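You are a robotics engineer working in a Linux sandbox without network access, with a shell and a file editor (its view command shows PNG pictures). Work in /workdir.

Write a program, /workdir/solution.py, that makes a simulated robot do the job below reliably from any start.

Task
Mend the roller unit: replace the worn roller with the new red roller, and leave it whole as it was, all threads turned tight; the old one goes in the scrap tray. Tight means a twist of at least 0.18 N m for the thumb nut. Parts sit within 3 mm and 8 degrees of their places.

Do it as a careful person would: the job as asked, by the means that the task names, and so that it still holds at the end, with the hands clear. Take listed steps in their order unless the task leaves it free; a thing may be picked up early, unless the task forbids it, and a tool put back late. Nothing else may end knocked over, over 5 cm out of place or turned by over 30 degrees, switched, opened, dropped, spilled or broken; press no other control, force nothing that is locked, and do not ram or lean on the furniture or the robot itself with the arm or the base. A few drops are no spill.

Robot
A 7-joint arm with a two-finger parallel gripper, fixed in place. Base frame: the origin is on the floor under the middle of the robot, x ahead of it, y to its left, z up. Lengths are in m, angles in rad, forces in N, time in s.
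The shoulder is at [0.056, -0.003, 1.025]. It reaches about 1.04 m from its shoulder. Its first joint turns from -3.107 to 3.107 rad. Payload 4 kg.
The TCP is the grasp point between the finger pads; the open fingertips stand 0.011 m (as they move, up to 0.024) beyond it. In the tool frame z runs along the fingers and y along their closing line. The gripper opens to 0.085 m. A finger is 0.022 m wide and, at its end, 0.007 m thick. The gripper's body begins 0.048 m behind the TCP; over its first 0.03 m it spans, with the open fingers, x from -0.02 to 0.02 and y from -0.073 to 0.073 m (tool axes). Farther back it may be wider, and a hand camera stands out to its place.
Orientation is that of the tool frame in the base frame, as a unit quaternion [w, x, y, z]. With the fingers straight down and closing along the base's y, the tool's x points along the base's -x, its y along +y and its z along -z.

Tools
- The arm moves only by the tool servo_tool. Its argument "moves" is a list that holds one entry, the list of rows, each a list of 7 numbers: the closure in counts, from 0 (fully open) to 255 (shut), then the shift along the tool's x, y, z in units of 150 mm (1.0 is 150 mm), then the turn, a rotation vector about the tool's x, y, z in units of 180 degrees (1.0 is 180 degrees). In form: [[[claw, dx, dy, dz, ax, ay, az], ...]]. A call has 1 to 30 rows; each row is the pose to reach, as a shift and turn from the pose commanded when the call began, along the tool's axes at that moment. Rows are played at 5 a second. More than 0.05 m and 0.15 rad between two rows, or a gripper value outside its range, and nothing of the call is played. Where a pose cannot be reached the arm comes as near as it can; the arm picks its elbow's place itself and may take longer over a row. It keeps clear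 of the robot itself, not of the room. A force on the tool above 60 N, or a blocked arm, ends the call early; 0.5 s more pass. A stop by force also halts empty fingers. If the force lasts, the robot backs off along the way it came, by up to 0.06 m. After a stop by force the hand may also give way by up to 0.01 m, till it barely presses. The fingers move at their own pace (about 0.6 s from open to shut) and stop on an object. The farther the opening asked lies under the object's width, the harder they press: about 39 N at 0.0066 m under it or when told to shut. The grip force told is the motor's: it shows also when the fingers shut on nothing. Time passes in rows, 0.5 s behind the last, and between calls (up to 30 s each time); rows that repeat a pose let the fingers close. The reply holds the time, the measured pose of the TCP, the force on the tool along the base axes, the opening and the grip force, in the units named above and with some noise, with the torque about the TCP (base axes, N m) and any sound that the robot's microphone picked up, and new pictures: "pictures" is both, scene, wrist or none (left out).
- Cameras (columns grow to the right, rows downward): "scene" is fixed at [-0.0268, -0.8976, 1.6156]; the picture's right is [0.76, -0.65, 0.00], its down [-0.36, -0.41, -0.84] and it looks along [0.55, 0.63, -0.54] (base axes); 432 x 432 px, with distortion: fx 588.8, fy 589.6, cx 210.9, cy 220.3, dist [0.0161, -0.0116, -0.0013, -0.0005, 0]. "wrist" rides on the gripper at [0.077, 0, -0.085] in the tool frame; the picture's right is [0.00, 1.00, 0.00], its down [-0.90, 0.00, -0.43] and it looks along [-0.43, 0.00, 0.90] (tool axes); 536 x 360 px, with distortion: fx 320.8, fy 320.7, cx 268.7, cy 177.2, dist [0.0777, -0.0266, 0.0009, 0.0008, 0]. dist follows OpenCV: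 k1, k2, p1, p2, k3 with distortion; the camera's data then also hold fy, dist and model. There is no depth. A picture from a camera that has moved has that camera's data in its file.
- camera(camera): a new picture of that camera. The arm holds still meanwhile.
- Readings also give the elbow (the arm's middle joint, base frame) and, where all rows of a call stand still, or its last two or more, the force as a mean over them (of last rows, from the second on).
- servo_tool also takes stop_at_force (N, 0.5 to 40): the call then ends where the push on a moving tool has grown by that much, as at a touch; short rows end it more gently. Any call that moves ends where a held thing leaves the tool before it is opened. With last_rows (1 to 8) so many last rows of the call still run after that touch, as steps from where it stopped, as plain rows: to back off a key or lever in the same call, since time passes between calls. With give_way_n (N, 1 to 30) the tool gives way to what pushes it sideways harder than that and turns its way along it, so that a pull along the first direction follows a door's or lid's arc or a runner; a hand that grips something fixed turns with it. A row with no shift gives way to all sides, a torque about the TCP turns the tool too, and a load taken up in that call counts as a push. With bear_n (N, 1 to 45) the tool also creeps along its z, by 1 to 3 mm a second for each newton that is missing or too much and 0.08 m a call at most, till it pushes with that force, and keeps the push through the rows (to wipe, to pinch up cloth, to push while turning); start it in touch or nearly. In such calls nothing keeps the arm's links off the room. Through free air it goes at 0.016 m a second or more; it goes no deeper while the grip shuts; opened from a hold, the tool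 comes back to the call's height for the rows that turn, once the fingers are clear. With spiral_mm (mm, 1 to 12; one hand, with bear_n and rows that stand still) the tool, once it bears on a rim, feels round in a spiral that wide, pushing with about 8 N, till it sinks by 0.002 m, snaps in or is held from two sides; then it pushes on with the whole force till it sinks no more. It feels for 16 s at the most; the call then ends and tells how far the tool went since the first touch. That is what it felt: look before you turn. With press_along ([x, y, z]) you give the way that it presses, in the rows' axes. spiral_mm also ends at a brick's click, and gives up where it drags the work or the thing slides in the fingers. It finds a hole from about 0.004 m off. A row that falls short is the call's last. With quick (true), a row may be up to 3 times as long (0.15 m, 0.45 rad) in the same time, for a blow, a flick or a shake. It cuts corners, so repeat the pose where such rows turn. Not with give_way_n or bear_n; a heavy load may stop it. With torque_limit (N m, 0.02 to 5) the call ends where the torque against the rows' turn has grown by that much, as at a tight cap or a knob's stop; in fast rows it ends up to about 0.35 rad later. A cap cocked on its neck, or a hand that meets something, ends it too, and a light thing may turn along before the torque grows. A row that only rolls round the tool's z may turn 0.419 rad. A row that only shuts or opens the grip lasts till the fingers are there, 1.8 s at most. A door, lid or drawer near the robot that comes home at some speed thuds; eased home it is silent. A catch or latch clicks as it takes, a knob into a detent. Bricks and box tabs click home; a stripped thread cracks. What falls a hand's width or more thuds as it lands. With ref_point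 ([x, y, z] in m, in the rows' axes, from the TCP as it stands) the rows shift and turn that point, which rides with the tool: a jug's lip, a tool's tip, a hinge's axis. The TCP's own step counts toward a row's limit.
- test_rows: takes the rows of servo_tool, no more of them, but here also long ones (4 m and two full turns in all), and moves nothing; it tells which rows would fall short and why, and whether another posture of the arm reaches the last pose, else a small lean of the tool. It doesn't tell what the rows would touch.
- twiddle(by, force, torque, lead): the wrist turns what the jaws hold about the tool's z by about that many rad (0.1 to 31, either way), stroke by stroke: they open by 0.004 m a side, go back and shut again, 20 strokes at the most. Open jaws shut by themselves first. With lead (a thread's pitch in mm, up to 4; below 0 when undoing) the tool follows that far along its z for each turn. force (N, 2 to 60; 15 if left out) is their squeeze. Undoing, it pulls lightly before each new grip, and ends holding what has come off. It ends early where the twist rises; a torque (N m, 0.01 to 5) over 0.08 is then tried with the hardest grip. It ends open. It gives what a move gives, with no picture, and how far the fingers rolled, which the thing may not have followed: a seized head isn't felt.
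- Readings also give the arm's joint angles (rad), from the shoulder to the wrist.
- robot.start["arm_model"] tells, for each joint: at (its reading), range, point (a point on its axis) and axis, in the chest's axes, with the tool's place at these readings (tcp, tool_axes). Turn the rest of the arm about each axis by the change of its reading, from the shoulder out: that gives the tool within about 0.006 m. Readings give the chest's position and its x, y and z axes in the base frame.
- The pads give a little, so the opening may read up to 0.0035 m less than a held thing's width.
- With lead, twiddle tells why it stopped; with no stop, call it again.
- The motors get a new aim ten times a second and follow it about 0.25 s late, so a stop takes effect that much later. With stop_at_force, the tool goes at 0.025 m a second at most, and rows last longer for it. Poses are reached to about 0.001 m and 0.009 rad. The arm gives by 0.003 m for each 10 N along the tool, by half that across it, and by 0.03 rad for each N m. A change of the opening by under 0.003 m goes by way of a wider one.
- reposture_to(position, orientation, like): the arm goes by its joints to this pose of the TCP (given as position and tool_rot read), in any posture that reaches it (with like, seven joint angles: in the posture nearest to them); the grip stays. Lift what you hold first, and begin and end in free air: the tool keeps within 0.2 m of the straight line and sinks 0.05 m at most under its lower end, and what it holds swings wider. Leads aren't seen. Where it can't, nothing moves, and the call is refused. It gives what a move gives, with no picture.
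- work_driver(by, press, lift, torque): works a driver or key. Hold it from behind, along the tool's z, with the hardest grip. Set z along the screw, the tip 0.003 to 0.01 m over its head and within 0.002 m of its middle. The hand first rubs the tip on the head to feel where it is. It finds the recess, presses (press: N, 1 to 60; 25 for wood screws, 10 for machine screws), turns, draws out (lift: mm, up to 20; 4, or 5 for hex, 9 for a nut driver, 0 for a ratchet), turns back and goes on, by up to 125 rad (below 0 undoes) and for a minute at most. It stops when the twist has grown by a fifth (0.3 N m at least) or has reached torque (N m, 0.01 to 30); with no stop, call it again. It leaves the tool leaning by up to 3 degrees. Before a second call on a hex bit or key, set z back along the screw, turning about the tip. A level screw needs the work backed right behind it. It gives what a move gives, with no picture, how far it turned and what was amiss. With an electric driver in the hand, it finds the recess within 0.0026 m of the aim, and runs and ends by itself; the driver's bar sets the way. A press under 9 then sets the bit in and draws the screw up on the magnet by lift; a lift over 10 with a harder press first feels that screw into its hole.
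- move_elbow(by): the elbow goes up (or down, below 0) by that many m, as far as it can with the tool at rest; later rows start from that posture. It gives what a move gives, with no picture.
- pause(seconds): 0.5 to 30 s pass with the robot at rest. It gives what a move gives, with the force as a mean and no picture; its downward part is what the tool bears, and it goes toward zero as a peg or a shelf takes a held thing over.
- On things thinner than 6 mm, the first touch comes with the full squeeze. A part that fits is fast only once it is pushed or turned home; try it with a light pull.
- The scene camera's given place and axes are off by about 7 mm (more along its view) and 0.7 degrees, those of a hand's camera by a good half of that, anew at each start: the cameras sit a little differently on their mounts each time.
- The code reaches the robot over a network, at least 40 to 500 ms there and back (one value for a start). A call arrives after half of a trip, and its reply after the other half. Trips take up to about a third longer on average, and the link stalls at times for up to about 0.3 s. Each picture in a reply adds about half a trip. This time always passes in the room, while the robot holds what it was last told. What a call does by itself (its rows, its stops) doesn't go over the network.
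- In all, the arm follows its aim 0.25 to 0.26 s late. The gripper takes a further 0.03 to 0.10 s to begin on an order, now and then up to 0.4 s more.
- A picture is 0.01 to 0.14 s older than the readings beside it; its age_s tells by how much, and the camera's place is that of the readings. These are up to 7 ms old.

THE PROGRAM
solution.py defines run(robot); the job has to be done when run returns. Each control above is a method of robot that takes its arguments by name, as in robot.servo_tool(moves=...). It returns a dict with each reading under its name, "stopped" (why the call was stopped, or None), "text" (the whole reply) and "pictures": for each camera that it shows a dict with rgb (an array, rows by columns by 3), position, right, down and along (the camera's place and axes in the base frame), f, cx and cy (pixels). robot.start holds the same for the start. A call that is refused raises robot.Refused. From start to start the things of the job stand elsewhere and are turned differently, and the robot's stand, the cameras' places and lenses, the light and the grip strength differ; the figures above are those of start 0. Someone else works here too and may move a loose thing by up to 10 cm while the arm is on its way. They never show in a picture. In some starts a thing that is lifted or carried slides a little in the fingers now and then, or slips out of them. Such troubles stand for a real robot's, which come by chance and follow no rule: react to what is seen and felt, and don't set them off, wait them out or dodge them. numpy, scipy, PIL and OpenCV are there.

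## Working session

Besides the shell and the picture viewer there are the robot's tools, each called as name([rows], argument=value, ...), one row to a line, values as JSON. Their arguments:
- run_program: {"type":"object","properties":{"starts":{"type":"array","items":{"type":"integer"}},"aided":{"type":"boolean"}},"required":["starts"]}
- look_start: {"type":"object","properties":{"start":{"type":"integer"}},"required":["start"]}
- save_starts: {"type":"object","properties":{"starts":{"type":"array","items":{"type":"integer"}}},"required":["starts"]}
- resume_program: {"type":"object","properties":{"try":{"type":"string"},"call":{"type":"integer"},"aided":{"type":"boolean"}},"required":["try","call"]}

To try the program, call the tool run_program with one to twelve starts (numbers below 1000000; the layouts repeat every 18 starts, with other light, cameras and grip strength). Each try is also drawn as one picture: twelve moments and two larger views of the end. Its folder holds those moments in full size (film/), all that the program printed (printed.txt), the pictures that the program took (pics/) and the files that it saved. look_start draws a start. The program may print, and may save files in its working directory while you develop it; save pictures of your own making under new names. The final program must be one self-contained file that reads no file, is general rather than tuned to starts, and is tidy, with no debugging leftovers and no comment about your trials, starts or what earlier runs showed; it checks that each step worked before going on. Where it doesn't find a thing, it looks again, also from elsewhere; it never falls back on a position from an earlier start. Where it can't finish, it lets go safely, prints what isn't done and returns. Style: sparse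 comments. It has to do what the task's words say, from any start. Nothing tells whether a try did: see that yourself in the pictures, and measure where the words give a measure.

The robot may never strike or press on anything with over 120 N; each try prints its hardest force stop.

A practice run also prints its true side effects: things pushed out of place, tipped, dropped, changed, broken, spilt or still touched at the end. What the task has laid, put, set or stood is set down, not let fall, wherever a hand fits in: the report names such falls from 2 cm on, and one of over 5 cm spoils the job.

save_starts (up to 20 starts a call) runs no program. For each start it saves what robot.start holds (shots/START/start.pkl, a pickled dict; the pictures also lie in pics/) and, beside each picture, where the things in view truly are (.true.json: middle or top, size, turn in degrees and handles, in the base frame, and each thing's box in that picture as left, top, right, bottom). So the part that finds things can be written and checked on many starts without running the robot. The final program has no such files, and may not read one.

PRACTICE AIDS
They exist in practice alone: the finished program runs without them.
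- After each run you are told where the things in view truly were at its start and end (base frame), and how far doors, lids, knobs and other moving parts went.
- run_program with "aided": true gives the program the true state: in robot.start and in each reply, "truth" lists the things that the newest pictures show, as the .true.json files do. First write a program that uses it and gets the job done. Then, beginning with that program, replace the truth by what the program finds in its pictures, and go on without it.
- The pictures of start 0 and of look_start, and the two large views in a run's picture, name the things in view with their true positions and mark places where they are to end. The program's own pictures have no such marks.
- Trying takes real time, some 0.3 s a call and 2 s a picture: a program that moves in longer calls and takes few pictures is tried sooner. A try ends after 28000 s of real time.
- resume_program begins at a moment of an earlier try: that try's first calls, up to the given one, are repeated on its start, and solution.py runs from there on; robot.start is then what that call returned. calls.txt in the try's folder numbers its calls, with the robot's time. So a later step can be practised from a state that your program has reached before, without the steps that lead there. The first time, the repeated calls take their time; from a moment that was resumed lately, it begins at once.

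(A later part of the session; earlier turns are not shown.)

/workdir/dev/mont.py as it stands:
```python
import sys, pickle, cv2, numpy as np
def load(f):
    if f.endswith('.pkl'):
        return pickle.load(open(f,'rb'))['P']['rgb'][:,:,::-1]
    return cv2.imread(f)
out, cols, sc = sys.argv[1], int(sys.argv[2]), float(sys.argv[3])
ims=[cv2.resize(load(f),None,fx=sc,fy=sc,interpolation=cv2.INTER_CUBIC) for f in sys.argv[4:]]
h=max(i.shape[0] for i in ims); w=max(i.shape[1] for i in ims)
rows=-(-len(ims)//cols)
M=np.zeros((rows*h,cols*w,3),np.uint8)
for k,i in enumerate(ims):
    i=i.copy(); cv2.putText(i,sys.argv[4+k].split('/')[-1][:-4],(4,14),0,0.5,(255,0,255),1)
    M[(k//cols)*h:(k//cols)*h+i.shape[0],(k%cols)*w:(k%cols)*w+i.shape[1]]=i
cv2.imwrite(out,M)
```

View /workdir/start0/pics/000_scene.png

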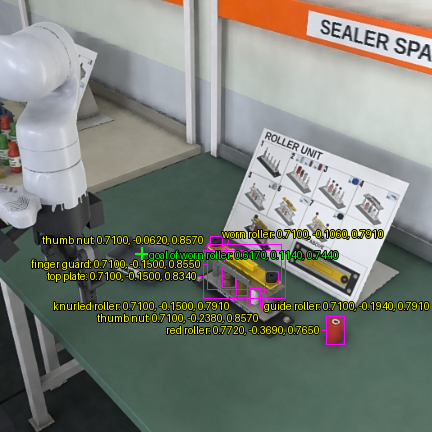

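```bash
cd /workdir/runs/006_start3; python ../../dev/mont.py /tmp/a.png 3 1 001_overA.pkl 002_overB.pkl 003_overC.pkl 004_cal.pkl 005_cal.pkl 006_cal.pkl 007_cal.pkl 008_held_nut.pkl 010_above_guard.pkl 011_held_guard.pkl 012_above_sleeveA.pkl 013_held_sleeveA.pkl; python ../../dev/mont.py /tmp/b.png 3 1 016_above_plate.pkl 017_held_plate.pkl 018_above_collar.pkl 019_held_collar.pkl 020_above_worn.pkl 021_held_worn.pkl 022_tray.pkl 023_far_red.pkl 024_above_red.pkl 026_over_red.pkl 027_seated_red.pkl 028_far_collar.pkl; python ../../dev/mont.py /tmp/c.png 3 1 030_above_collar.pkl 032_over_collar.pkl 033_seated_collar.pkl 034_far_plate.pkl 036_above_plate.pkl 038_over_plate.pkl 039_seated_plate.pkl 040_far_sleeveA.pkl 042_above_sleeveA.pkl 044_over_sleeveA.pkl 046_seated_sleeveA.pkl 052_lost_sleeveB.pkl; cat log.txt | cut -c1-220 | head -120
```

```text
rep t 12.6 p [0.5996, 0.0498, 1.1198] yaw 1.5736 tilt 0.0028 0.0000 F [0.8, 1.0, 0.1] M [-0.03, 0.0, 0.04] gap 0.0851 0.2 stop None
undo t 46.0 p [0.66, 0.0383, 0.8783] yaw 5.6080 tilt -0.0007 -0.0019 F [-0.9, -0.5, 4.7] M [0.04, 0.01, -0.03] gap 0.0273 28.9 stop None
undo t 57.5 p [0.6601, 0.038, 0.8784] yaw 5.6106 tilt 0.0051 0.0025 F [-3.1, 0.5, -0.1] M [0.02, 0.08, -0.03] gap 0.0274 28.3 stop None
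undo t 69.5 p [0.6594, 0.0385, 0.879] yaw 5.6106 tilt 0.0019 -0.0007 F [-0.9, 3.6, 0.0] M [0.05, 0.01, -0.02] gap 0.0282 28.9 stop None
undo t 81.3 p [0.6595, 0.0388, 0.8799] yaw 5.6087 tilt 0.0019 -0.0007 F [1.0, 2.5, 1.7] M [-0.04, 0.04, -0.01] gap 0.0277 28.9 stop None
undo t 93.2 p [0.6603, 0.0381, 0.8811] yaw 5.6087 tilt 0.0019 -0.0007 F [-2.5, 4.2, 1.4] M [0.04, 0.11, 0.04] gap 0.0267 28.7 stop None
undo t 105.7 p [0.6598, 0.0384, 0.8818] yaw 5.6150 tilt 0.0020 0.0057 F [-2.2, 3.3, -0.1] M [0.05, -0.01, -0.04] gap 0.0275 28.9 stop None
undo t 117.5 p [0.6597, 0.0388, 0.8826] yaw 5.6106 tilt 0.0012 -0.0025 F [-5.4, 3.3, 0.5] M [-0.03, 0.05, -0.01] gap 0.0281 28.9 stop None
pull t 118.7 p [0.6597, 0.0388, 0.8827] yaw 5.6106 tilt 0.0007 0.0019 F [-3.03, 2.52, -5.32] M [0.14, -0.07, 0.03] gap 0.0281 28.9 stop None
undo t 131.2 p [0.6609, 0.0379, 0.8831] yaw 5.6087 tilt -0.0019 0.0007 F [-2.3, -0.4, 0.3] M [0.02, 0.05, 0.01] gap 0.0272 29.2 stop None
pull t 132.4 p [0.6606, 0.038, 0.8854] yaw 5.6043 tilt -0.0026 -0.0012 F [-0.16, 0.26, -0.03] M [-0.02, 0.0, -0.02] gap 0.0272 29.0 stop None
put nutA t 144.4 p [0.5703, 0.0501, 0.7697] yaw 1.5708 tilt -0.0000 -0.0028 F [-0.5, -0.2, -0.5] M [-0.01, -0.05, -0.02] gap 0.0272 28.9 stop stopped in row 5: the force on the tool changed by as much as was asked; the c
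undo t 158.4 p [0.6595, -0.1375, 0.8752] yaw 5.5998 tilt 0.0005 -0.0044 F [1.3, 0.9, 0.1] M [0.2, -0.08, 0.05] gap 0.027 29.2 stop None
undo t 170.5 p [0.6592, -0.1371, 0.8804] yaw 5.6043 tilt 0.0032 0.0031 F [-4.3, 4.2, 1.4] M [-0.05, -0.01, 0.0] gap 0.0269 28.8 stop None
undo t 182.8 p [0.6598, -0.1375, 0.8794] yaw 5.6087 tilt 0.0012 -0.0025 F [-0.9, 3.6, 0.7] M [0.0, 0.05, -0.01] gap 0.0275 28.9 stop None
undo t 195.6 p [0.6598, -0.1377, 0.8815] yaw 5.6043 tilt -0.0020 -0.0057 F [-1.2, 2.1, 2.9] M [-0.01, 0.14, -0.02] gap 0.0281 28.5 stop None
undo t 207.4 p [0.6603, -0.1381, 0.8814] yaw 5.6087 tilt -0.0007 -0.0019 F [1.7, -1.8, -0.2] M [-0.11, -0.16, 0.06] gap 0.0268 28.6 stop None
undo t 219.3 p [0.6597, -0.1375, 0.8817] yaw 5.6106 tilt 0.0007 0.0019 F [2.0, 2.3, 0.7] M [0.05, 0.02, 0.02] gap 0.0272 29.0 stop None
undo t 231.2 p [0.6599, -0.1377, 0.8825] yaw 5.6024 tilt -0.0012 0.0026 F [-0.3, 1.7, 3.1] M [-0.02, -0.04, 0.01] gap 0.0282 28.8 stop None
pull t 232.3 p [0.6598, -0.1376, 0.8825] yaw 5.5998 tilt 0.0007 0.0019 F [1.43, 0.91, -3.32] M [-0.03, -0.05, 0.04] gap 0.0282 29.1 stop None
undo t 245.4 p [0.6595, -0.1378, 0.8823] yaw 5.6043 tilt 0.0044 0.0006 F [-0.7, 0.6, 0.7] M [0.05, 0.03, 0.0] gap 0.0276 28.6 stop None
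pull t 246.6 p [0.66, -0.1368, 0.8853] yaw 5.6024 tilt 0.0026 0.0012 F [-0.04, 0.21, -0.16] M [0.0, -0.03, 0.01] gap 0.0276 28.6 stop None
put nutB t 260.8 p [0.5697, -0.1508, 0.7677] yaw 1.5694 tilt 0.0000 0.0000 F [-0.1, -0.3, -0.5] M [-0.03, 0.0, -0.02] gap 0.0276 29.0 stop stopped in row 7: the force on the tool changed by as much as was asked; the comm
at guard t 268.9 p [0.6604, -0.0499, 0.8775] yaw 1.5680 tilt 0.0000 0.0000 F [-0.1, -0.1, 0.4] M [0.01, 0.01, -0.02] gap 0.0335 0.0 stop None
gripped t 270.3 p [0.6602, -0.0499, 0.8772] yaw 1.5680 tilt 0.0000 0.0028 F [-0.1, -0.4, 0.27] M [0.02, 0.02, 0.02] gap 0.0157 29.1 stop None
lifted t 271.7 p [0.6592, -0.0491, 0.8954] yaw 1.5680 tilt 0.0000 0.0028 F [0.6, -0.2, -0.6] M [-0.01, 0.0, -0.02] gap 0.0157 29.2 stop None
put guard t 275.9 p [0.5085, -0.0703, 0.7722] yaw 1.5680 tilt 0.0014 0.0014 F [-0.5, 0.3, 0.3] M [-0.09, 0.0, -0.03] gap 0.0157 28.6 stop stopped in row 5: the force on the tool changed by as much as was asked; the comma
at sleeveA t 283.1 p [0.6599, 0.0381, 0.8564] yaw 1.5722 tilt -0.0014 -0.0042 F [-0.6, 0.0, -0.5] M [0.01, 0.0, 0.02] gap 0.0299 0.0 stop None
gripped t 284.3 p [0.6599, 0.0381, 0.8575] yaw 1.5722 tilt -0.0014 -0.0042 F [-0.04, -0.07, -0.1] M [0.03, -0.01, -0.02] gap 0.0154 28.2 stop None
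lifted t 286.1 p [0.6601, 0.0385, 0.893] yaw 1.5722 tilt -0.0014 -0.0042 F [-0.5, -0.5, 0.1] M [-0.01, 0.03, -0.03] gap 0.0154 29.1 stop None
put sleeveA t 289.6 p [0.5689, -0.0012, 0.7735] yaw 1.5722 tilt -0.0000 0.0028 F [-0.6, 0.5, -1.2] M [-0.02, -0.01, -0.01] gap 0.0154 29.2 stop stopped in row 2: the force on the tool changed by as much as was asked; the
at sleeveB t 296.4 p [0.6597, -0.1382, 0.8574] yaw 1.5708 tilt 0.0000 0.0028 F [-0.3, -0.1, -0.6] M [-0.02, -0.01, 0.02] gap 0.0298 0.2 stop None
gripped t 297.6 p [0.6593, -0.138, 0.8583] yaw 1.5708 tilt 0.0000 0.0028 F [0.24, -0.07, 0.0] M [0.01, -0.01, 0.03] gap 0.0154 28.9 stop None
lifted t 299.4 p [0.6613, -0.1364, 0.892] yaw 1.5708 tilt 0.0014 0.0042 F [-0.4, 0.5, -0.2] M [-0.03, 0.03, 0.02] gap 0.0154 29.1 stop None
put sleeveB t 303.3 p [0.5703, -0.0998, 0.7733] yaw 1.5708 tilt 0.0028 -0.0311 F [-0.3, 0.0, -0.2] M [-0.01, 0.02, -0.03] gap 0.0154 29.0 stop stopped in row 4: the force on the tool changed by as much as was asked; the 
at plate t 310.7 p [0.6599, -0.0508, 0.8485] yaw 1.5637 tilt -0.0057 -0.0056 F [0.2, -0.2, -0.1] M [-0.03, -0.03, -0.01] gap 0.0694 0.1 stop None
gripped t 312.4 p [0.6601, -0.0508, 0.8488] yaw 1.5637 tilt -0.0043 -0.0042 F [0.02, 0.09, -0.09] M [-0.04, -0.01, -0.02] gap 0.0557 28.8 stop None
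lifted t 314.2 p [0.6612, -0.05, 0.8871] yaw 1.5722 tilt 0.0014 0.0014 F [-0.6, 1.1, -1.2] M [0.01, -0.01, 0.02] gap 0.0557 28.3 stop None
put plate t 319.5 p [0.4359, -0.0698, 0.763] yaw 1.5708 tilt -0.0014 -0.0042 F [0.0, -0.6, 0.9] M [-0.17, -0.06, 0.05] gap 0.0557 28.9 stop stopped in row 7: the force on the tool changed by as much as was asked; the com
at collar t 327.6 p [0.6589, -0.0063, 0.8433] yaw 1.5680 tilt -0.0028 0.0028 F [-0.4, 0.6, -0.8] M [-0.02, -0.02, 0.02] gap 0.0297 0.0 stop None
gripped t 328.8 p [0.6596, -0.0064, 0.8433] yaw 1.5680 tilt 0.0014 0.0014 F [1.05, -0.13, 0.23] M [-0.02, -0.01, 0.02] gap 0.017 28.4 stop None
lifted t 330.9 p [0.6585, -0.005, 0.8903] yaw 1.5680 tilt 0.0000 0.0028 F [0.5, -0.9, 0.0] M [0.01, 0.0, -0.03] gap 0.017 28.0 stop None
put collar t 335.1 p [0.5704, -0.0503, 0.7671] yaw 1.5680 tilt 0.0000 0.0028 F [-0.1, 0.2, 1.1] M [-0.01, 0.0, 0.01] gap 0.017 29.3 stop stopped in row 4: the force on the tool changed by as much as was asked; the comman
at worn t 342.0 p [0.6599, -0.006, 0.8174] yaw 1.5680 tilt 0.0014 -0.0042 F [0.1, -0.2, -0.5] M [0.0, -0.01, 0.01] gap 0.0451 0.1 stop None
gripped t 343.2 p [0.6599, -0.0059, 0.8174] yaw 1.5680 tilt 0.0014 -0.0042 F [-0.26, -0.05, 0.14] M [0.04, 0.0, 0.02] gap 0.0314 28.7 stop None
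lifted t 346.6 p [0.6611, -0.0055, 0.9166] yaw 1.5694 tilt 0.0014 0.0014 F [-0.2, 0.2, 0.8] M [-0.05, 0.01, 0.0] gap 0.0314 28.5 stop None
put worn t 352.0 p [0.6278, 0.2781, 0.7953] yaw 1.5680 tilt 0.0014 -0.0014 F [0.3, 0.1, 0.7] M [0.04, -0.01, 0.0] gap 0.0314 29.0 stop stopped in row 7: the force on the tool changed by as much as was asked; the commande
truth {'name': 'red roller', 'centre': [0.669, -0.258, 0.765], 'size': [0.032, 0.031, 0.05], 'yaw': 137.0, 'tilt': 0, 'foot_top_z': [0.74, 0.79]}
at red t 367.6 p [0.67, -0.2587, 0.7929] yaw 3.1456 tilt -0.0060 -0.0060 F [0.2, -0.1, 0.7] M [-0.04, -0.06, -0.03] gap 0.0457 0.1 stop None
gripped t 369.3 p [0.6701, -0.2585, 0.7926] yaw 3.1456 tilt -0.0060 -0.0060 F [0.08, 0.12, 0.12] M [-0.02, -0.01, 0.01] gap 0.0321 28.8 stop None
lifted t 370.8 p [0.6708, -0.2591, 0.8213] yaw 3.1476 tilt 0.0060 -0.0040 F [0.3, -0.1, -0.5] M [-0.02, 0.02, 0.0] gap 0.0321 28.8 stop None
over red t 378.5 p [0.6603, -0.0067, 0.8923] yaw 1.5765 tilt 0.0056 0.0028 F [-0.4, 0.7, -0.7] M [0.0, -0.02, -0.02] gap 0.0321 28.2 stop None
down red short 0.0003 t 388.1 p [0.66, -0.0073, 0.8183] yaw 1.5680 tilt 0.0042 0.0014 F [-0.5, 0.2, 0.0] M [0.0, 0.02, 0.03] gap 0.0316 28.5 stop stopped in row 19: the force on the tool changed by as much as was asked; 
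[{'name': 'red roller', 'centre': [0.66, -0.006, 0.791], 'size': [0.032, 0.031, 0.05], 'yaw': 46.0, 'tilt': 0, 'foot_top_z': [0.766, 0.816]}]
truth {'name': 'thrust collar', 'centre': [0.57, -0.05, 0.744], 'size': [0.018, 0.017, 0.009], 'yaw': -90.0, 'tilt': 0, 'foot_top_z': [0.74, 0.749]}
MOVED collar [ 0.5718 -0.049 ]
truth {'name': 'thrust collar', 'centre': [0.57, -0.05, 0.744], 'size': [0.018, 0.017, 0.009], 'yaw': -90.0, 'tilt': 0, 'foot_top_z': [0.74, 0.749]}
at collar t 398.2 p [0.5697, -0.0497, 0.7657] yaw 1.5680 tilt 0.0014 0.0042 F [0.0, 0.2, -0.2] M [-0.03, 0.01, 0.0] gap 0.0301 0.0 stop None
gripped t 399.4 p [0.5698, -0.0497, 0.7658] yaw 1.5765 tilt 0.0014 0.0014 F [0.21, -0.04, -0.07] M [0.02, 0.02, 0.01] gap 0.0176 28.6 stop None
lifted t 401.0 p [0.5705, -0.0496, 0.7954] yaw 1.5680 tilt 0.0000 0.0000 F [-0.2, 0.1, -0.1] M [0.02, -0.01, 0.02] gap 0.0176 28.9 stop None
over collar t 405.4 p [0.6599, -0.006, 0.8677] yaw 1.5680 tilt -0.0014 -0.0099 F [0.7, 0.4, 0.1] M [-0.02, -0.01, 0.01] gap 0.0176 28.9 stop None
down collar short -0.0002 t 409.1 p [0.6596, -0.0061, 0.8418] yaw 1.5680 tilt -0.0028 0.0000 F [0.4, 1.1, 4.9] M [0.1, 0.03, -0.02] gap 0.0176 29.1 stop None
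[{'name': 'thrust collar', 'centre': [0.66, -0.006, 0.82], 'size': [0.018, 0.017, 0.009], 'yaw': -91.0, 'tilt': 0, 'foot_top_z': [0.816, 0.825]}, {'name': 'thrust collar', 'centre': [0.66, -0.05, 0.82], 'size': [0.018, 0
truth {'name': 'top plate', 'centre': [0.436, -0.069, 0.748], 'size': [0.204, 0.056, 0.017], 'yaw': -89.0, 'tilt': 0, 'foot_top_z': [0.74, 0.757]}
MOVED plate [ 0.4343 -0.0719]
truth {'name': 'top plate', 'centre': [0.436, -0.069, 0.748], 'size': [0.204, 0.056, 0.017], 'yaw': -89.0, 'tilt': 0, 'foot_top_z': [0.74, 0.757]}
at plate t 420.9 p [0.4367, -0.0686, 0.7621] yaw 1.5963 tilt -0.0057 -0.0001 F [0.0, 0.4, -0.3] M [-0.01, 0.03, -0.02] gap 0.0692 0.0 stop None
gripped t 422.1 p [0.4367, -0.0686, 0.7622] yaw 1.5963 tilt -0.0042 -0.0015 F [0.11, 0.26, 0.15] M [-0.07, 0.02, 0.03] gap 0.0566 28.6 stop None
lifted t 423.7 p [0.4363, -0.0694, 0.7926] yaw 1.5878 tilt -0.0000 0.0028 F [-0.4, 0.5, -2.2] M [0.03, -0.01, -0.01] gap 0.0566 29.0 stop None
over plate t 430.0 p [0.6601, -0.0501, 0.8853] yaw 1.5680 tilt 0.0056 -0.0057 F [0.3, -0.6, -1.6] M [0.01, -0.01, 0.0] gap 0.0566 29.6 stop None
down plate short -0.0001 t 435.1 p [0.6606, -0.0493, 0.8479] yaw 1.5722 tilt -0.0028 -0.0000 F [-0.6, 1.2, 0.6] M [0.02, 0.0, 0.0] gap 0.0561 28.2 stop stopped in row 21: the force on the tool changed by as much as was a
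[{'name': 'top plate', 'centre': [0.661, -0.049, 0.834], 'size': [0.204, 0.056, 0.017], 'yaw': -90.0, 'tilt': 0, 'foot_top_z': [0.826, 0.843]}]
truth {'name': 'spacer sleeve', 'centre': [0.57, -0.001, 0.747], 'size': [0.016, 0.015, 0.014], 'yaw': -90.0, 'tilt': 0, 'foot_top_z': [0.74, 0.754]}
MOVED sleeveA [ 0.568  -0.0014]
truth {'name': 'spacer sleeve', 'centre': [0.57, -0.001, 0.747], 'size': [0.016, 0.015, 0.014], 'yaw': -90.0, 'tilt': 0, 'foot_top_z': [0.74, 0.754]}
at sleeveA t 445.8 p [0.5678, -0.0013, 0.7714] yaw 1.5709 tilt -0.0042 -0.0269 F [-23.9, -1.3, 26.9] M [-0.13, -3.18, -0.19] gap 0.031 3.3 stop None
gripped t 447.0 p [0.5707, -0.001, 0.7746] yaw 1.5680 tilt -0.0015 -0.0297 F [-22.88, -0.94, 30.17] M [-0.12, -3.15, -0.19] gap 0.0152 28.8 stop None
lifted t 448.4 p [0.5658, -0.001, 0.7817] yaw 1.5723 tilt 0.0028 0.0594 F [-20.4, -0.5, 7.8] M [-0.14, -1.67, -0.12] gap 0.0152 28.9 stop None
over sleeveA t 454.0 p [0.6603, 0.0372, 0.892] yaw 1.5708 tilt 0.0028 -0.0000 F [-0.4, 0.3, 0.4] M [-0.02, 0.02, 0.0] gap 0.0152 28.9 stop None
down sleeveA short 0.0074 t 458.3 p [0.66, 0.0376, 0.8654] yaw 1.5708 tilt -0.0014 -0.0014 F [-0.3, -0.4, 0.3] M [0.0, 0.01, -0.04] gap 0.0152 28.7 stop stopped in row 18: the force on the tool changed by as much as was 
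spiral short 0.0069 t 465.6 p [0.6589, 0.0378, 0.8649] yaw 1.5708 tilt -0.0000 -0.0255 F [-1.55, 0.63, 7.34] M [-0.01, -0.02, 0.0] gap 0.0152 29.2 stop stopped in row 2: it sank and bears again, or is held from two sides
l's z of: [1.92, -5.236]
the tool went since the first touch: [-0.0015, 0.0002, -0.0006]
chest position: [0.0, -0.0, 1.025]
chest axes: [[1.0, 0.0, 0.0], [0.0, 1.0, 0.0], [0.0, 0.0, 1.0]]
stopped in row 2: it sank and bears again, or is held from two sides; the commanded pose is now the measured one
down2 short 0.0068 t 467.1 p [0.6593, 0.0379, 0.8648] yaw 1.5708 tilt -0.0014 -0.0127 F [-0.3, -0.2, 0.5] M [0.02, 0.0, -0.01] gap 0.0152 28.7 stop stopped in row 5: the force on the tool changed by as much as was asked;
[{'name': 'spacer sleeve', 'centre': [0.659, 0.038, 0.838], 'size': [0.016, 0.015, 0.014], 'yaw': -90.0, 'tilt': 0, 'foot_top_z': [0.831, 0.845]}]
truth {'name': 'spacer sleeve', 'centre': [0.572, -0.099, 0.747], 'size': [0.016, 0.015, 0.014], 'yaw': -89.0, 'tilt': 0, 'foot_top_z': [0.74, 0.754]}
MOVED sleeveB [ 0.5699 -0.0998]
truth {'name': 'spacer sleeve', 'centre': [0.572, -0.099, 0.747], 'size': [0.016, 0.015, 0.014], 'yaw': -89.0, 'tilt': 0, 'foot_top_z': [0.74, 0.754]}
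at sleeveB t 478.2 p [0.5678, -0.0994, 0.7727] yaw 1.5680 tilt 0.0014 -0.0184 F [-27.4, -4.1, 31.6] M [0.28, -3.65, 0.03] gap 0.0309 4.3 stop None
gripped t 479.6 p [0.5712, -0.0992, 0.7749] yaw 1.5679 tilt 0.0056 -0.0311 F [-25.56, -2.2, 32.94] M [0.27, -3.45, 0.04] gap 0.0154 28.8 stop None
lifted t 481.0 p [0.5665, -0.0995, 0.7816] yaw 1.5695 tilt 0.0043 0.0580 F [-28.2, -2.9, 12.6] M [0.29, -2.35, -0.05] gap 0.0154 28.7 stop None
over sleeveB t 487.1 p [0.661, -0.1379, 0.8918] yaw 1.5680 tilt 0.0057 0.0028 F [0.3, -0.1, 0.6] M [-0.01, 0.03, 0.03] gap 0.0001 23.1 stop None
LOST sleeveB
[{'name': 'spacer sleeve', 'centre': [0.66, 0.038, 0.838], 'size': [0.016, 0.015, 0.014], 'yaw': -91.0, 'tilt': 0, 'foot_top_z': [0.831, 0.845]}, {'name': 'spacer sleeve', 'centre': [0.643, -0.025, 0.839], 'size': [0.016
MOVED LATE sleeveB {'name': 'spacer sleeve', 'centre': [0.678, -0.037, 0.836], 'size': [0.016, 0.015, 0.014], 'yaw': 96.0, 'tilt': 107, 'foot_top_z': [0.826, 0.846]}
MOVED LATE sleeveB {'name': 'spacer sleeve', 'centre': [0.66, 0.038, 0.838], 'size': [0.016, 0.015, 0.014], 'yaw': -91.0, 'tilt': 0, 'foot_top_z': [0.831, 0.845]}
MOVED LATE sleeveB {'name': 'spacer sleeve', 'centre': [0.66, 0.038, 0.838], 'size': [0.016, 0.015, 0.014], 'yaw': -91.0, 'tilt': 0, 'foot_top_z': [0.831, 0.845]}
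MOVED LATE sleeveB {'name': 'spacer sleeve', 'centre': [0.66, 0.038, 0.838], 'size': [0.016, 0.015, 0.014], 'yaw': -91.0, 'tilt': 0, 'foot_top_z': [0.831, 0.845]}
MOVED LATE sleeveB {'name': 'spacer sleeve', 'centre': [0.66, 0.038, 0.838], 'size': [0.016, 0.015, 0.014], 'yaw': -91.0, 'tilt': 0, 'foot_top_z': [0.831, 0.845]}
MOVED LATE sleeveB {'name': 'spacer sleeve', 'centre': [0.66, 0.038, 0.838], 'size': [0.016, 0.015, 0.014], 'yaw': -91.0, 'tilt': 0, 'foot_top_z': [0.831, 0.845]}
MOVED LATE sleeveB {'name': 'spacer sleeve', 'centre': [0.66, 0.038, 0.838], 'size': [0.016, 0.015, 0.014], 'yaw': -91.0, 'tilt': 0, 'foot_top_z': [0.831, 0.845]}
MOVED LATE sleeveB {'name': 'spacer sleeve', 'centre': [0.66, 0.038, 0.838], 'size': [0.016, 0.015, 0.014], 'yaw': -91.0, 'tilt': 0, 'foot_top_z': [0.831, 0.845]}
MOVED LATE sleeveB {'name': 'spacer sleeve', 'centre': [0.66, 0.038, 0.838], 'size': [0.016, 0.015, 0.014], 'yaw': -91.0, 'tilt': 0, 'foot_top_z': [0.831, 0.845]}
MOVED LATE sleeveB {'name': 'spacer sleeve', 'centre': [0.66, 0.038, 0.838], 'size': [0.016, 0.015, 0.014], 'yaw': -91.0, 'tilt': 0, 'foot_top_z': [0.831, 0.845]}
MOVED LATE sleeveB {'name': 'spacer sleeve', 'centre': [0.66, 0.038, 0.838], 'size': [0.016, 0.015, 0.014], 'yaw': -91.0, 'tilt': 0, 'foot_top_z': [0.831, 0.845]}
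MOVED LATE sleeveB {'name': 'spacer sleeve', 'centre': [0.66, 0.038, 0.838], 'size': [0.016, 0.015, 0.014], 'yaw': -91.0, 'tilt': 0, 'foot_top_z': [0.831, 0.845]}
MOVED LATE sleeveB {'name': 'spacer sleeve', 'centre': [0.66, 0.038, 0.838], 'size': [0.016, 0.015, 0.014], 'yaw': -91.0, 'tilt': 0, 'foot_top_z': [0.831, 0.845]}
MOVED LATE sleeveB {'name': 'spacer sleeve', 'centre': [0.66, 0.038, 0.838], 'size': [0.016, 0.015, 0.014], 'yaw': -91.0, 'tilt': 0, 'foot_top_z': [0.831, 0.845]}
MOVED LATE sleeveB {'name': 'spacer sleeve', 'centre': [0.66, 0.038, 0.838], 'size': [0.016, 0.015, 0.014], 'yaw': -91.0, 'tilt': 0, 'foot_top_z': [0.831, 0.845]}
MOVED LATE sleeveB {'name': 'spacer sleeve', 'centre': [0.66, 0.038, 0.838], 'size': [0.016, 0.015, 0.014], 'yaw': -91.0, 'tilt': 0, 'foot_top_z': [0.831, 0.845]}
MOVED LATE sleeveB {'name': 'spacer sleeve', 'centre': [0.66, 0.038, 0.838], 'size': [0.016, 0.015, 0.014], 'yaw': -91.0, 'tilt': 0, 'foot_top_z': [0.831, 0.845]}
MOVED LATE sleeveB {'name': 'spacer sleeve', 'centre': [0.66, 0.038, 0.838], 'size': [0.016, 0.015, 0.014], 'yaw': -91.0, 'tilt': 0, 'foot_top_z': [0.831, 0.845]}
MOVED LATE sleeveB {'name': 'spacer sleeve', 'centre': [0.66, 0.038, 0.838], 'size': [0.016, 0.015, 0.014], 'yaw': -91.0, 'tilt': 0, 'foot_top_z': [0.831, 0.845]}
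MOVED LATE sleeveB {'name': 'spacer sleeve', 'centre': [0.66, 0.038, 0.838], 'size': [0.016, 0.015, 0.014], 'yaw': -91.0, 'tilt': 0, 'foot_top_z': [0.831, 0.845]}
MOVED LATE sleeveB {'name': 'spacer sleeve', 'centre': [0.66, 0.038, 0.838], 'size': [0.016, 0.015, 0.014], 'yaw': -91.0, 'tilt': 0, 'foot_top_z': [0.831, 0.845]}
MOVED LATE sleeveB {'name': 'spacer sleeve', 'centre': [0.66, 0.038, 0.838], 'size': [0.016, 0.015, 0.014], 'yaw': -91.0, 'tilt': 0, 'foot_top_z': [0.831, 0.845]}
MOVED LATE sleeveB {'name': 'spacer sleeve', 'centre': [0.66, 0.038, 0.838], 'size': [0.016, 0.015, 0.014], 'yaw': -91.0, 'tilt': 0, 'foot_top_z': [0.831, 0.845]}
```

View /tmp/a.png

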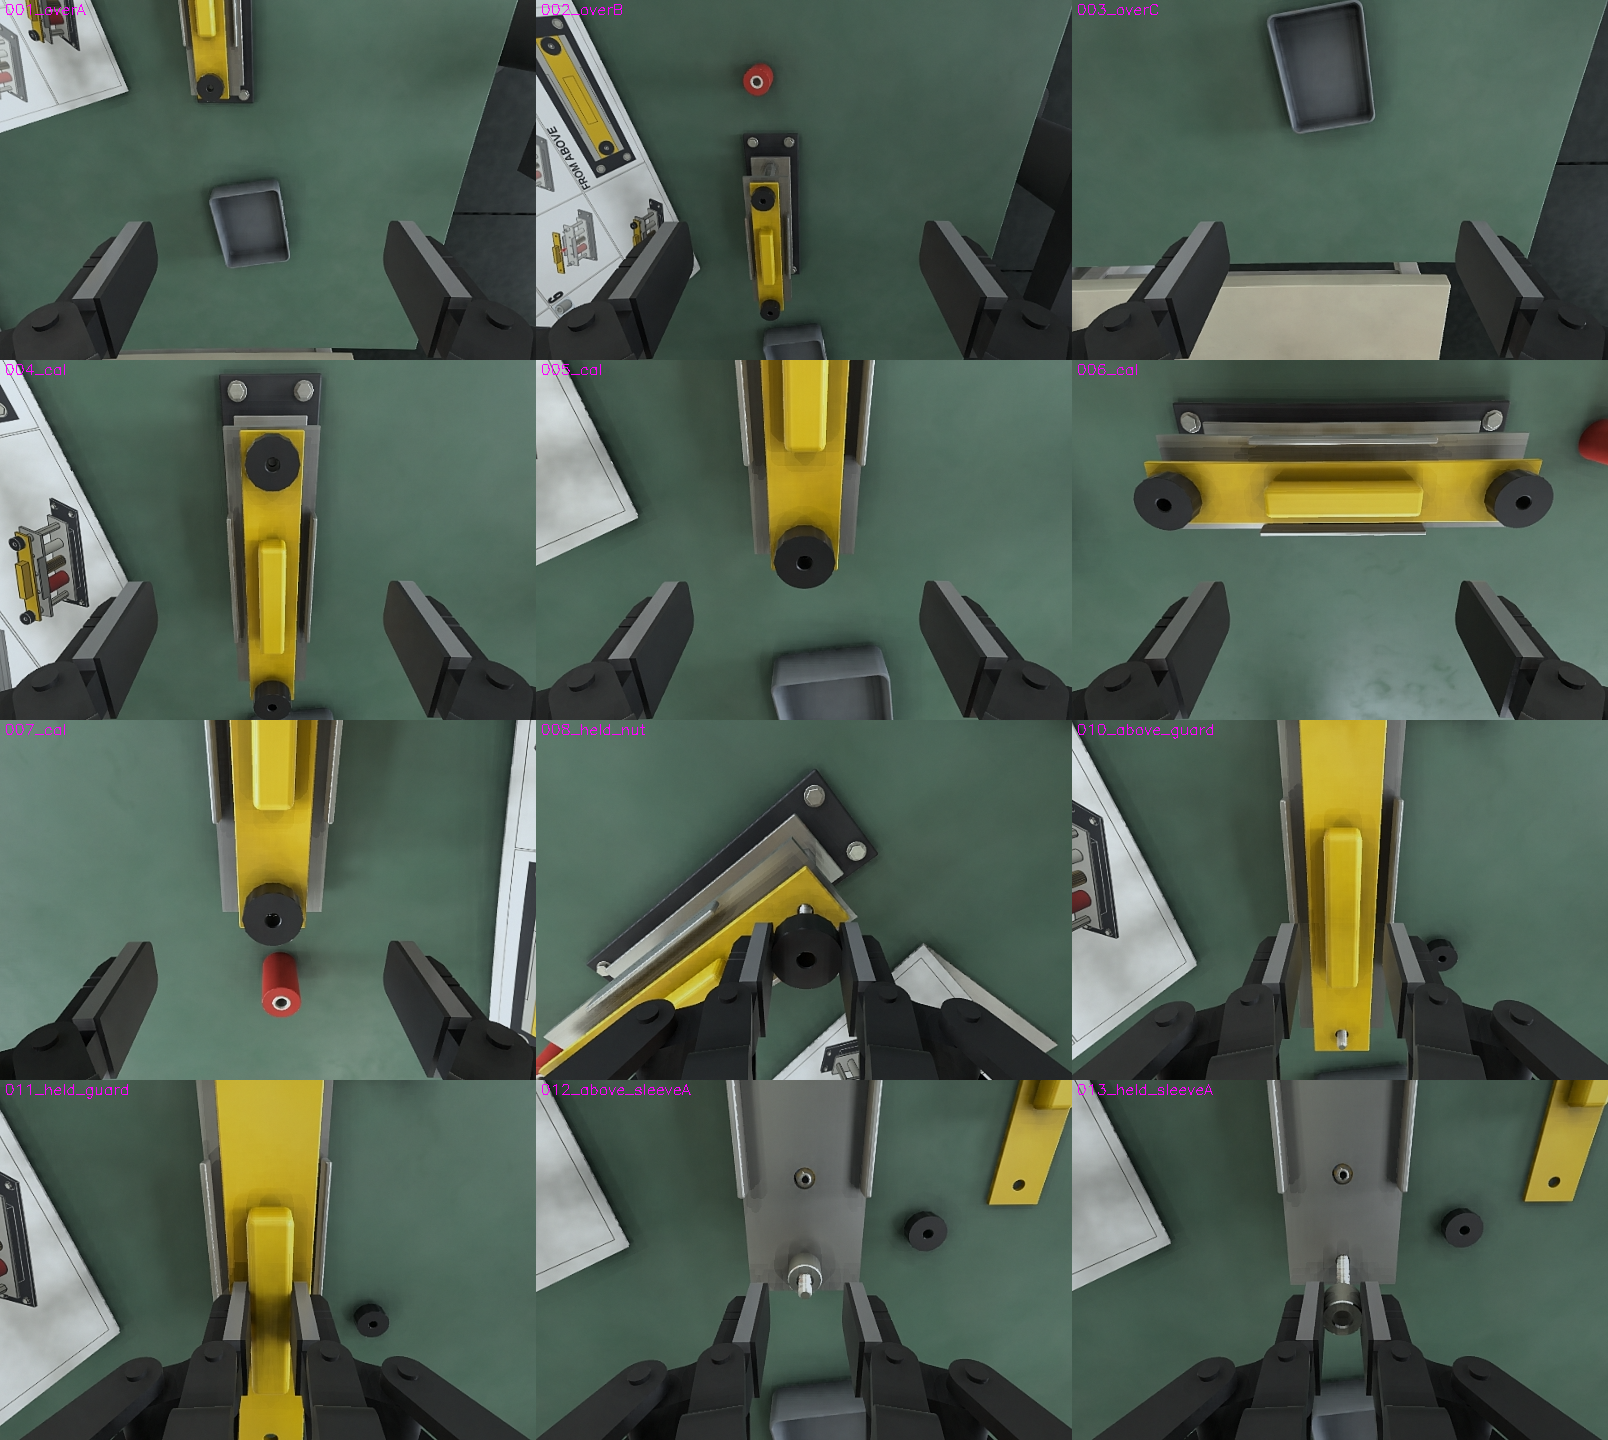

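View /tmp/b.png

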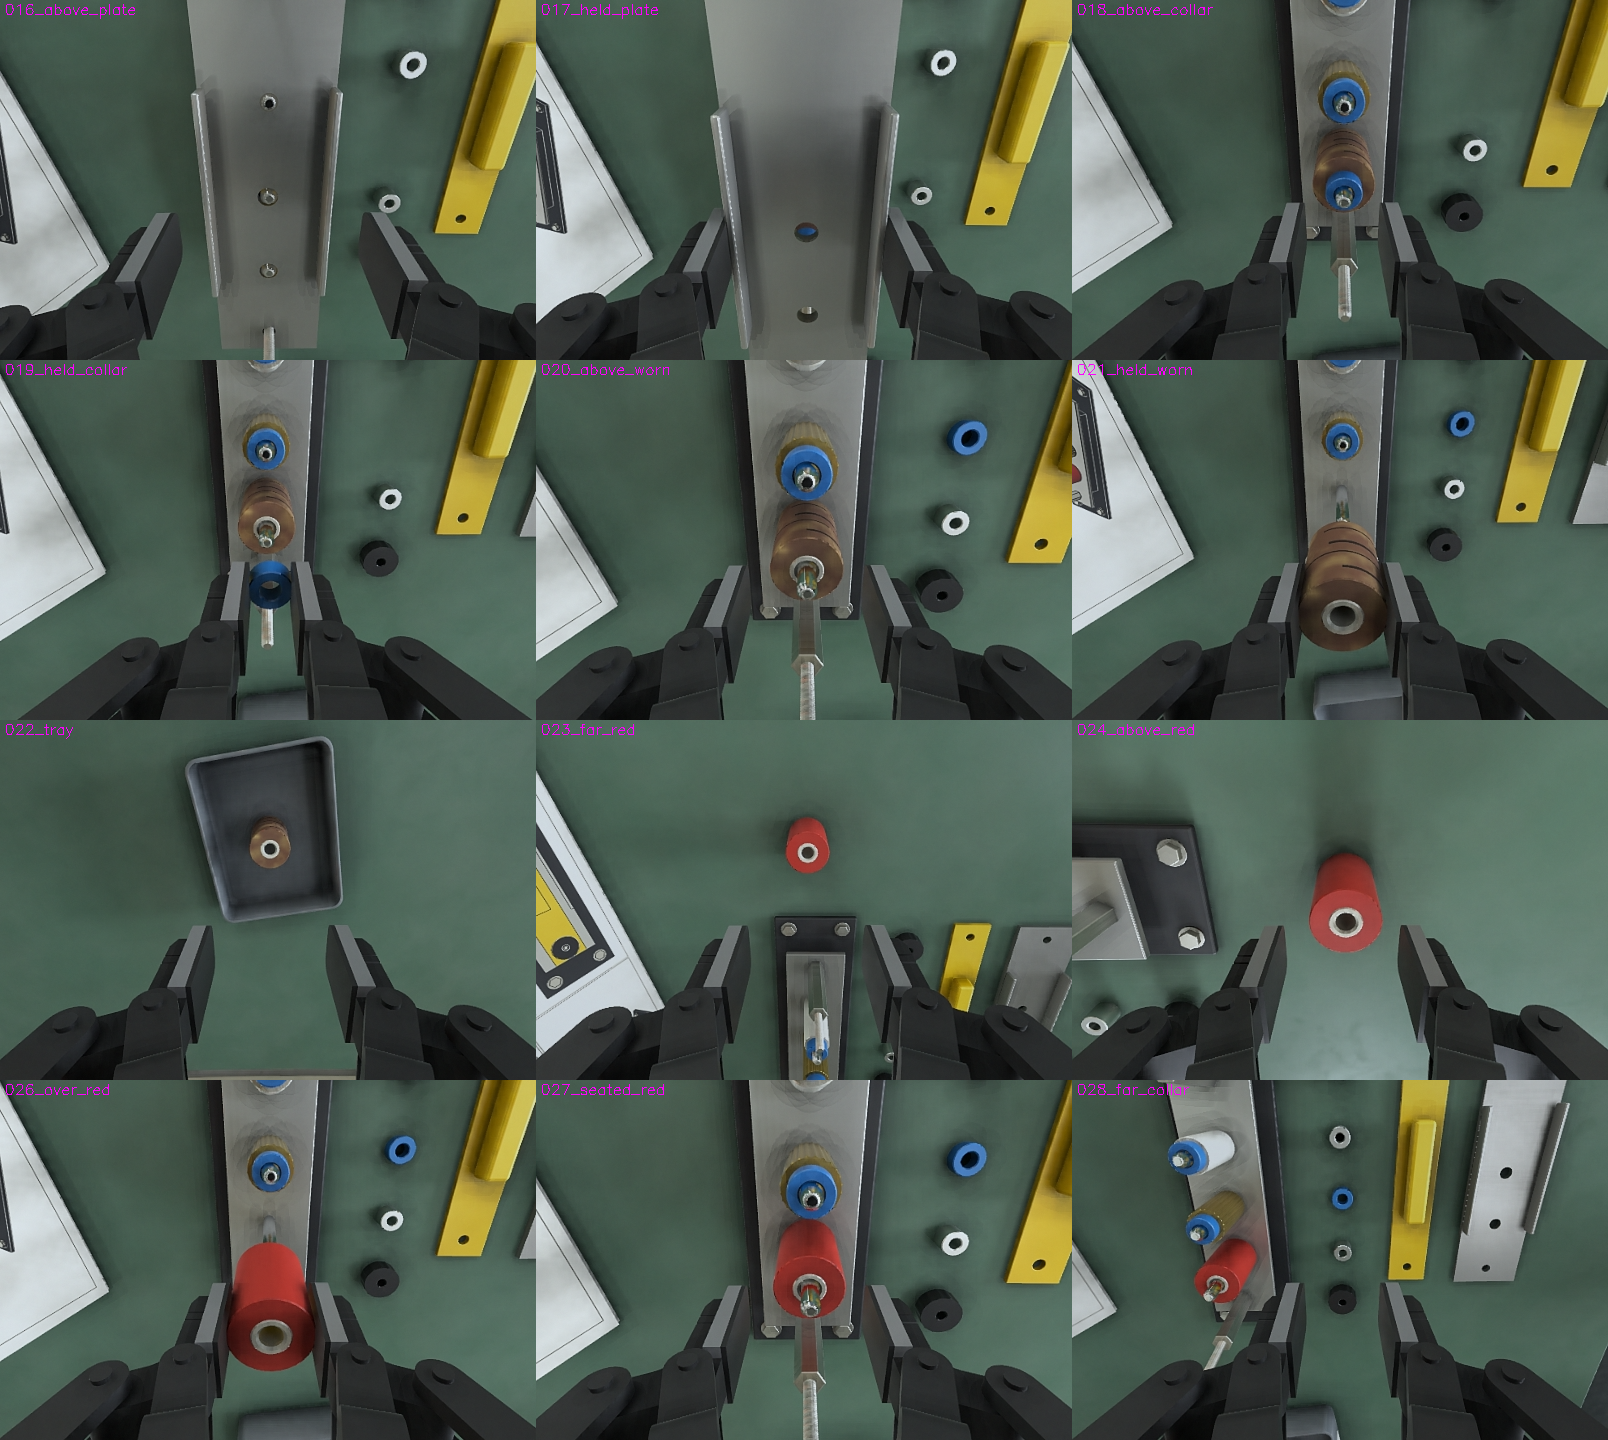

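View /tmp/c.png

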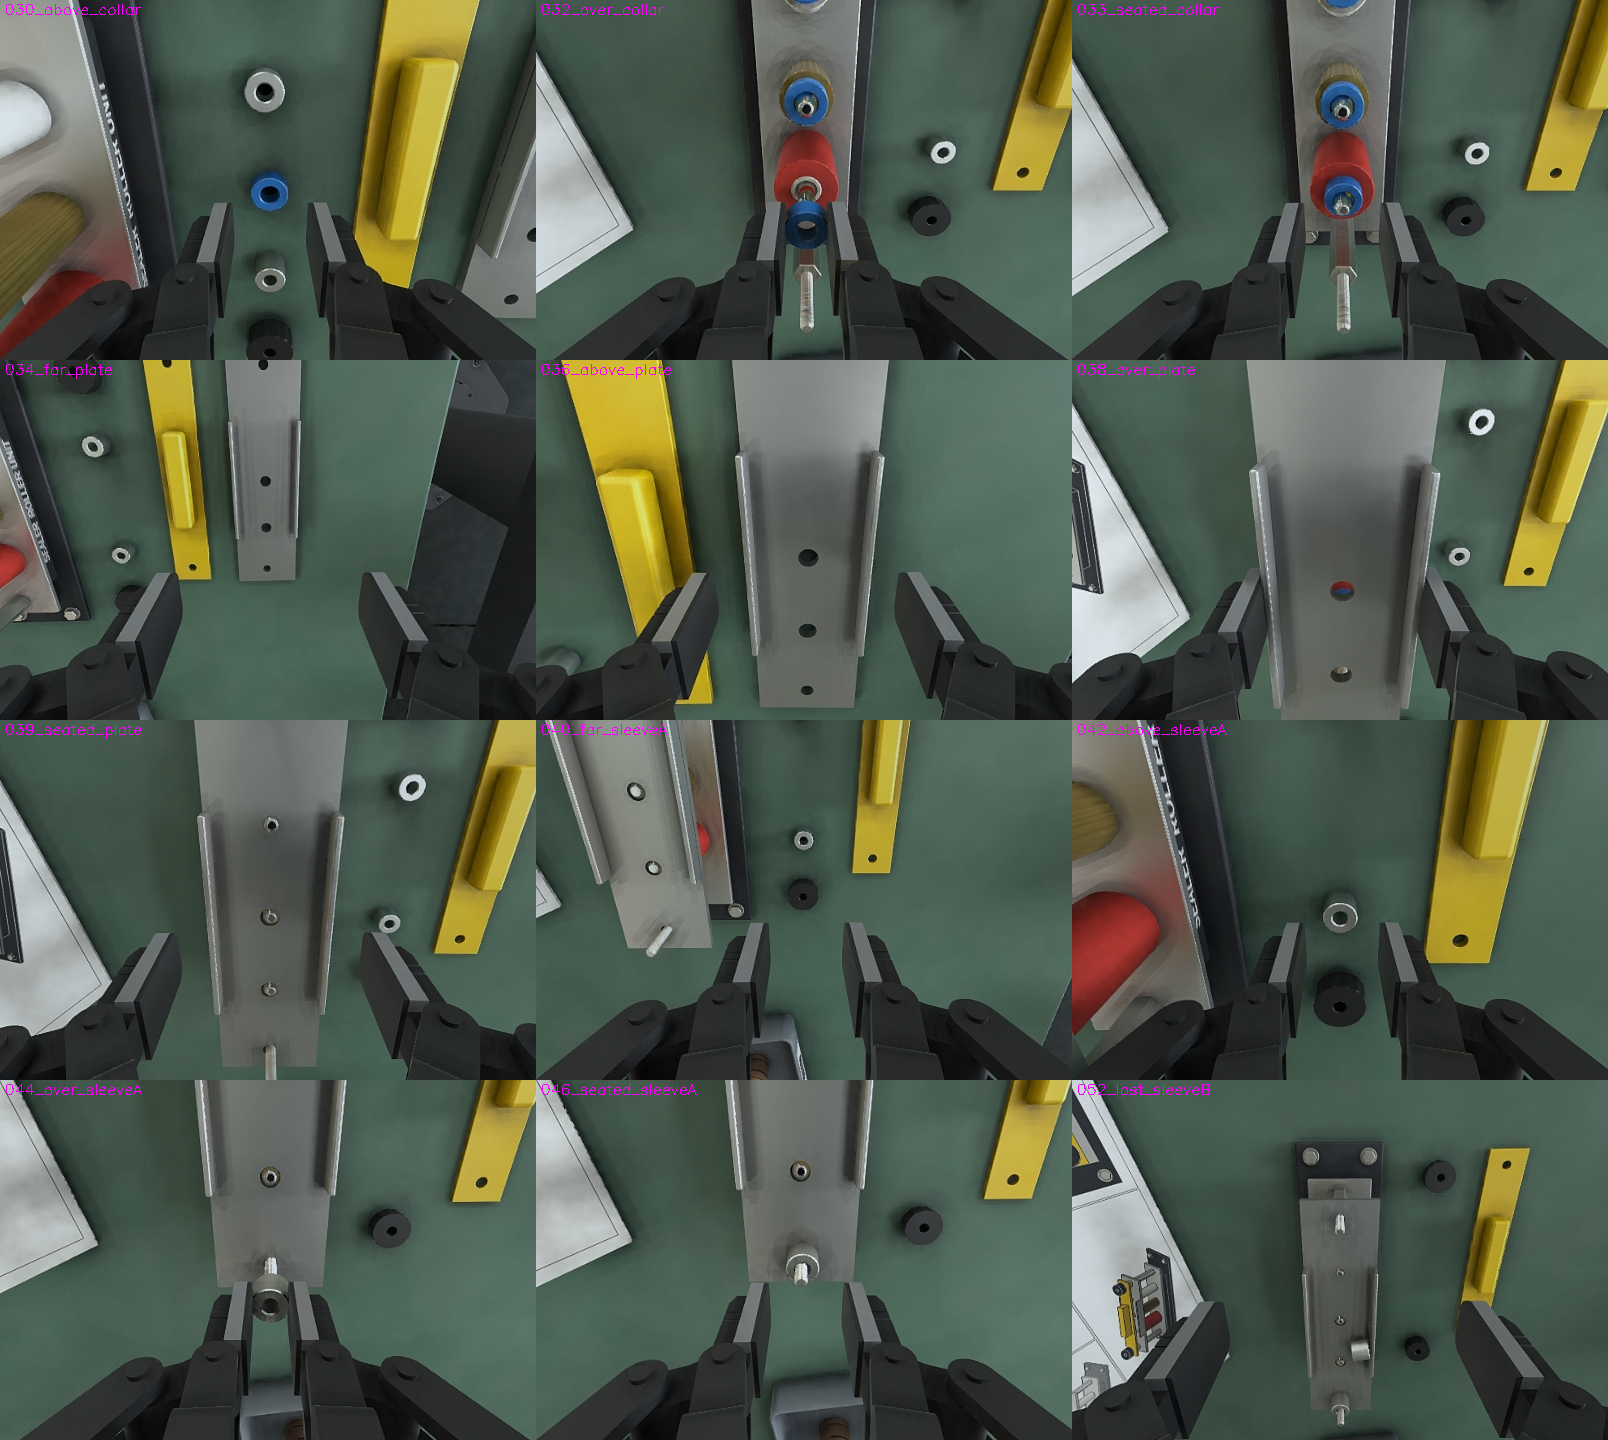

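```bash
cd /workdir/runs/006_start3; sed -n 1,75p calls.txt | cut -c1-150
```

```text
1 12.6 s reposture_to
2 12.7 s camera
3 15.2 s servo_tool
4 15.2 s camera
5 19.1 s servo_tool
6 19.1 s camera
7 22.5 s servo_tool
8 22.6 s camera
9 24.3 s servo_tool
10 24.4 s camera
11 27.6 s servo_tool
12 27.7 s camera
13 30.9 s servo_tool
14 31.0 s camera
15 35.9 s servo_tool
16 38.7 s servo_tool
17 39.5 s servo_tool
18 40.3 s servo_tool
19 46.0 s servo_tool
20 51.4 s servo_tool
21 52.2 s servo_tool
22 57.5 s servo_tool
23 63.0 s servo_tool
24 63.8 s servo_tool
25 69.5 s servo_tool
26 75.0 s servo_tool
27 75.8 s servo_tool
28 81.3 s servo_tool
29 86.9 s servo_tool
30 87.7 s servo_tool
31 93.2 s servo_tool
32 99.5 s servo_tool
33 100.3 s servo_tool
34 105.7 s servo_tool
35 111.1 s servo_tool
36 111.9 s servo_tool
37 117.5 s servo_tool
38 118.7 s servo_tool
39 125.0 s servo_tool
40 125.8 s servo_tool
41 131.2 s servo_tool
42 132.4 s servo_tool
43 133.4 s servo_tool
44 133.5 s camera
45 134.3 s servo_tool
46 139.1 s servo_tool
47 141.5 s servo_tool
48 142.9 s servo_tool
49 144.4 s servo_tool
50 145.6 s servo_tool
51 147.8 s servo_tool
52 150.9 s servo_tool
53 152.5 s servo_tool
54 158.4 s servo_tool
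55 164.1 s servo_tool
56 165.0 s servo_tool
57 170.5 s servo_tool
58 176.6 s servo_tool
59 177.4 s servo_tool
60 182.8 s servo_tool
61 189.3 s servo_tool
62 190.1 s servo_tool
63 195.6 s servo_tool
64 201.1 s servo_tool
65 201.8 s servo_tool
66 207.4 s servo_tool
67 212.8 s servo_tool
68 213.6 s servo_tool
69 219.3 s servo_tool
70 224.9 s servo_tool
71 225.7 s servo_tool
72 231.2 s servo_tool
73 232.3 s servo_tool
74 239.0 s servo_tool
75 239.8 s servo_tool
```

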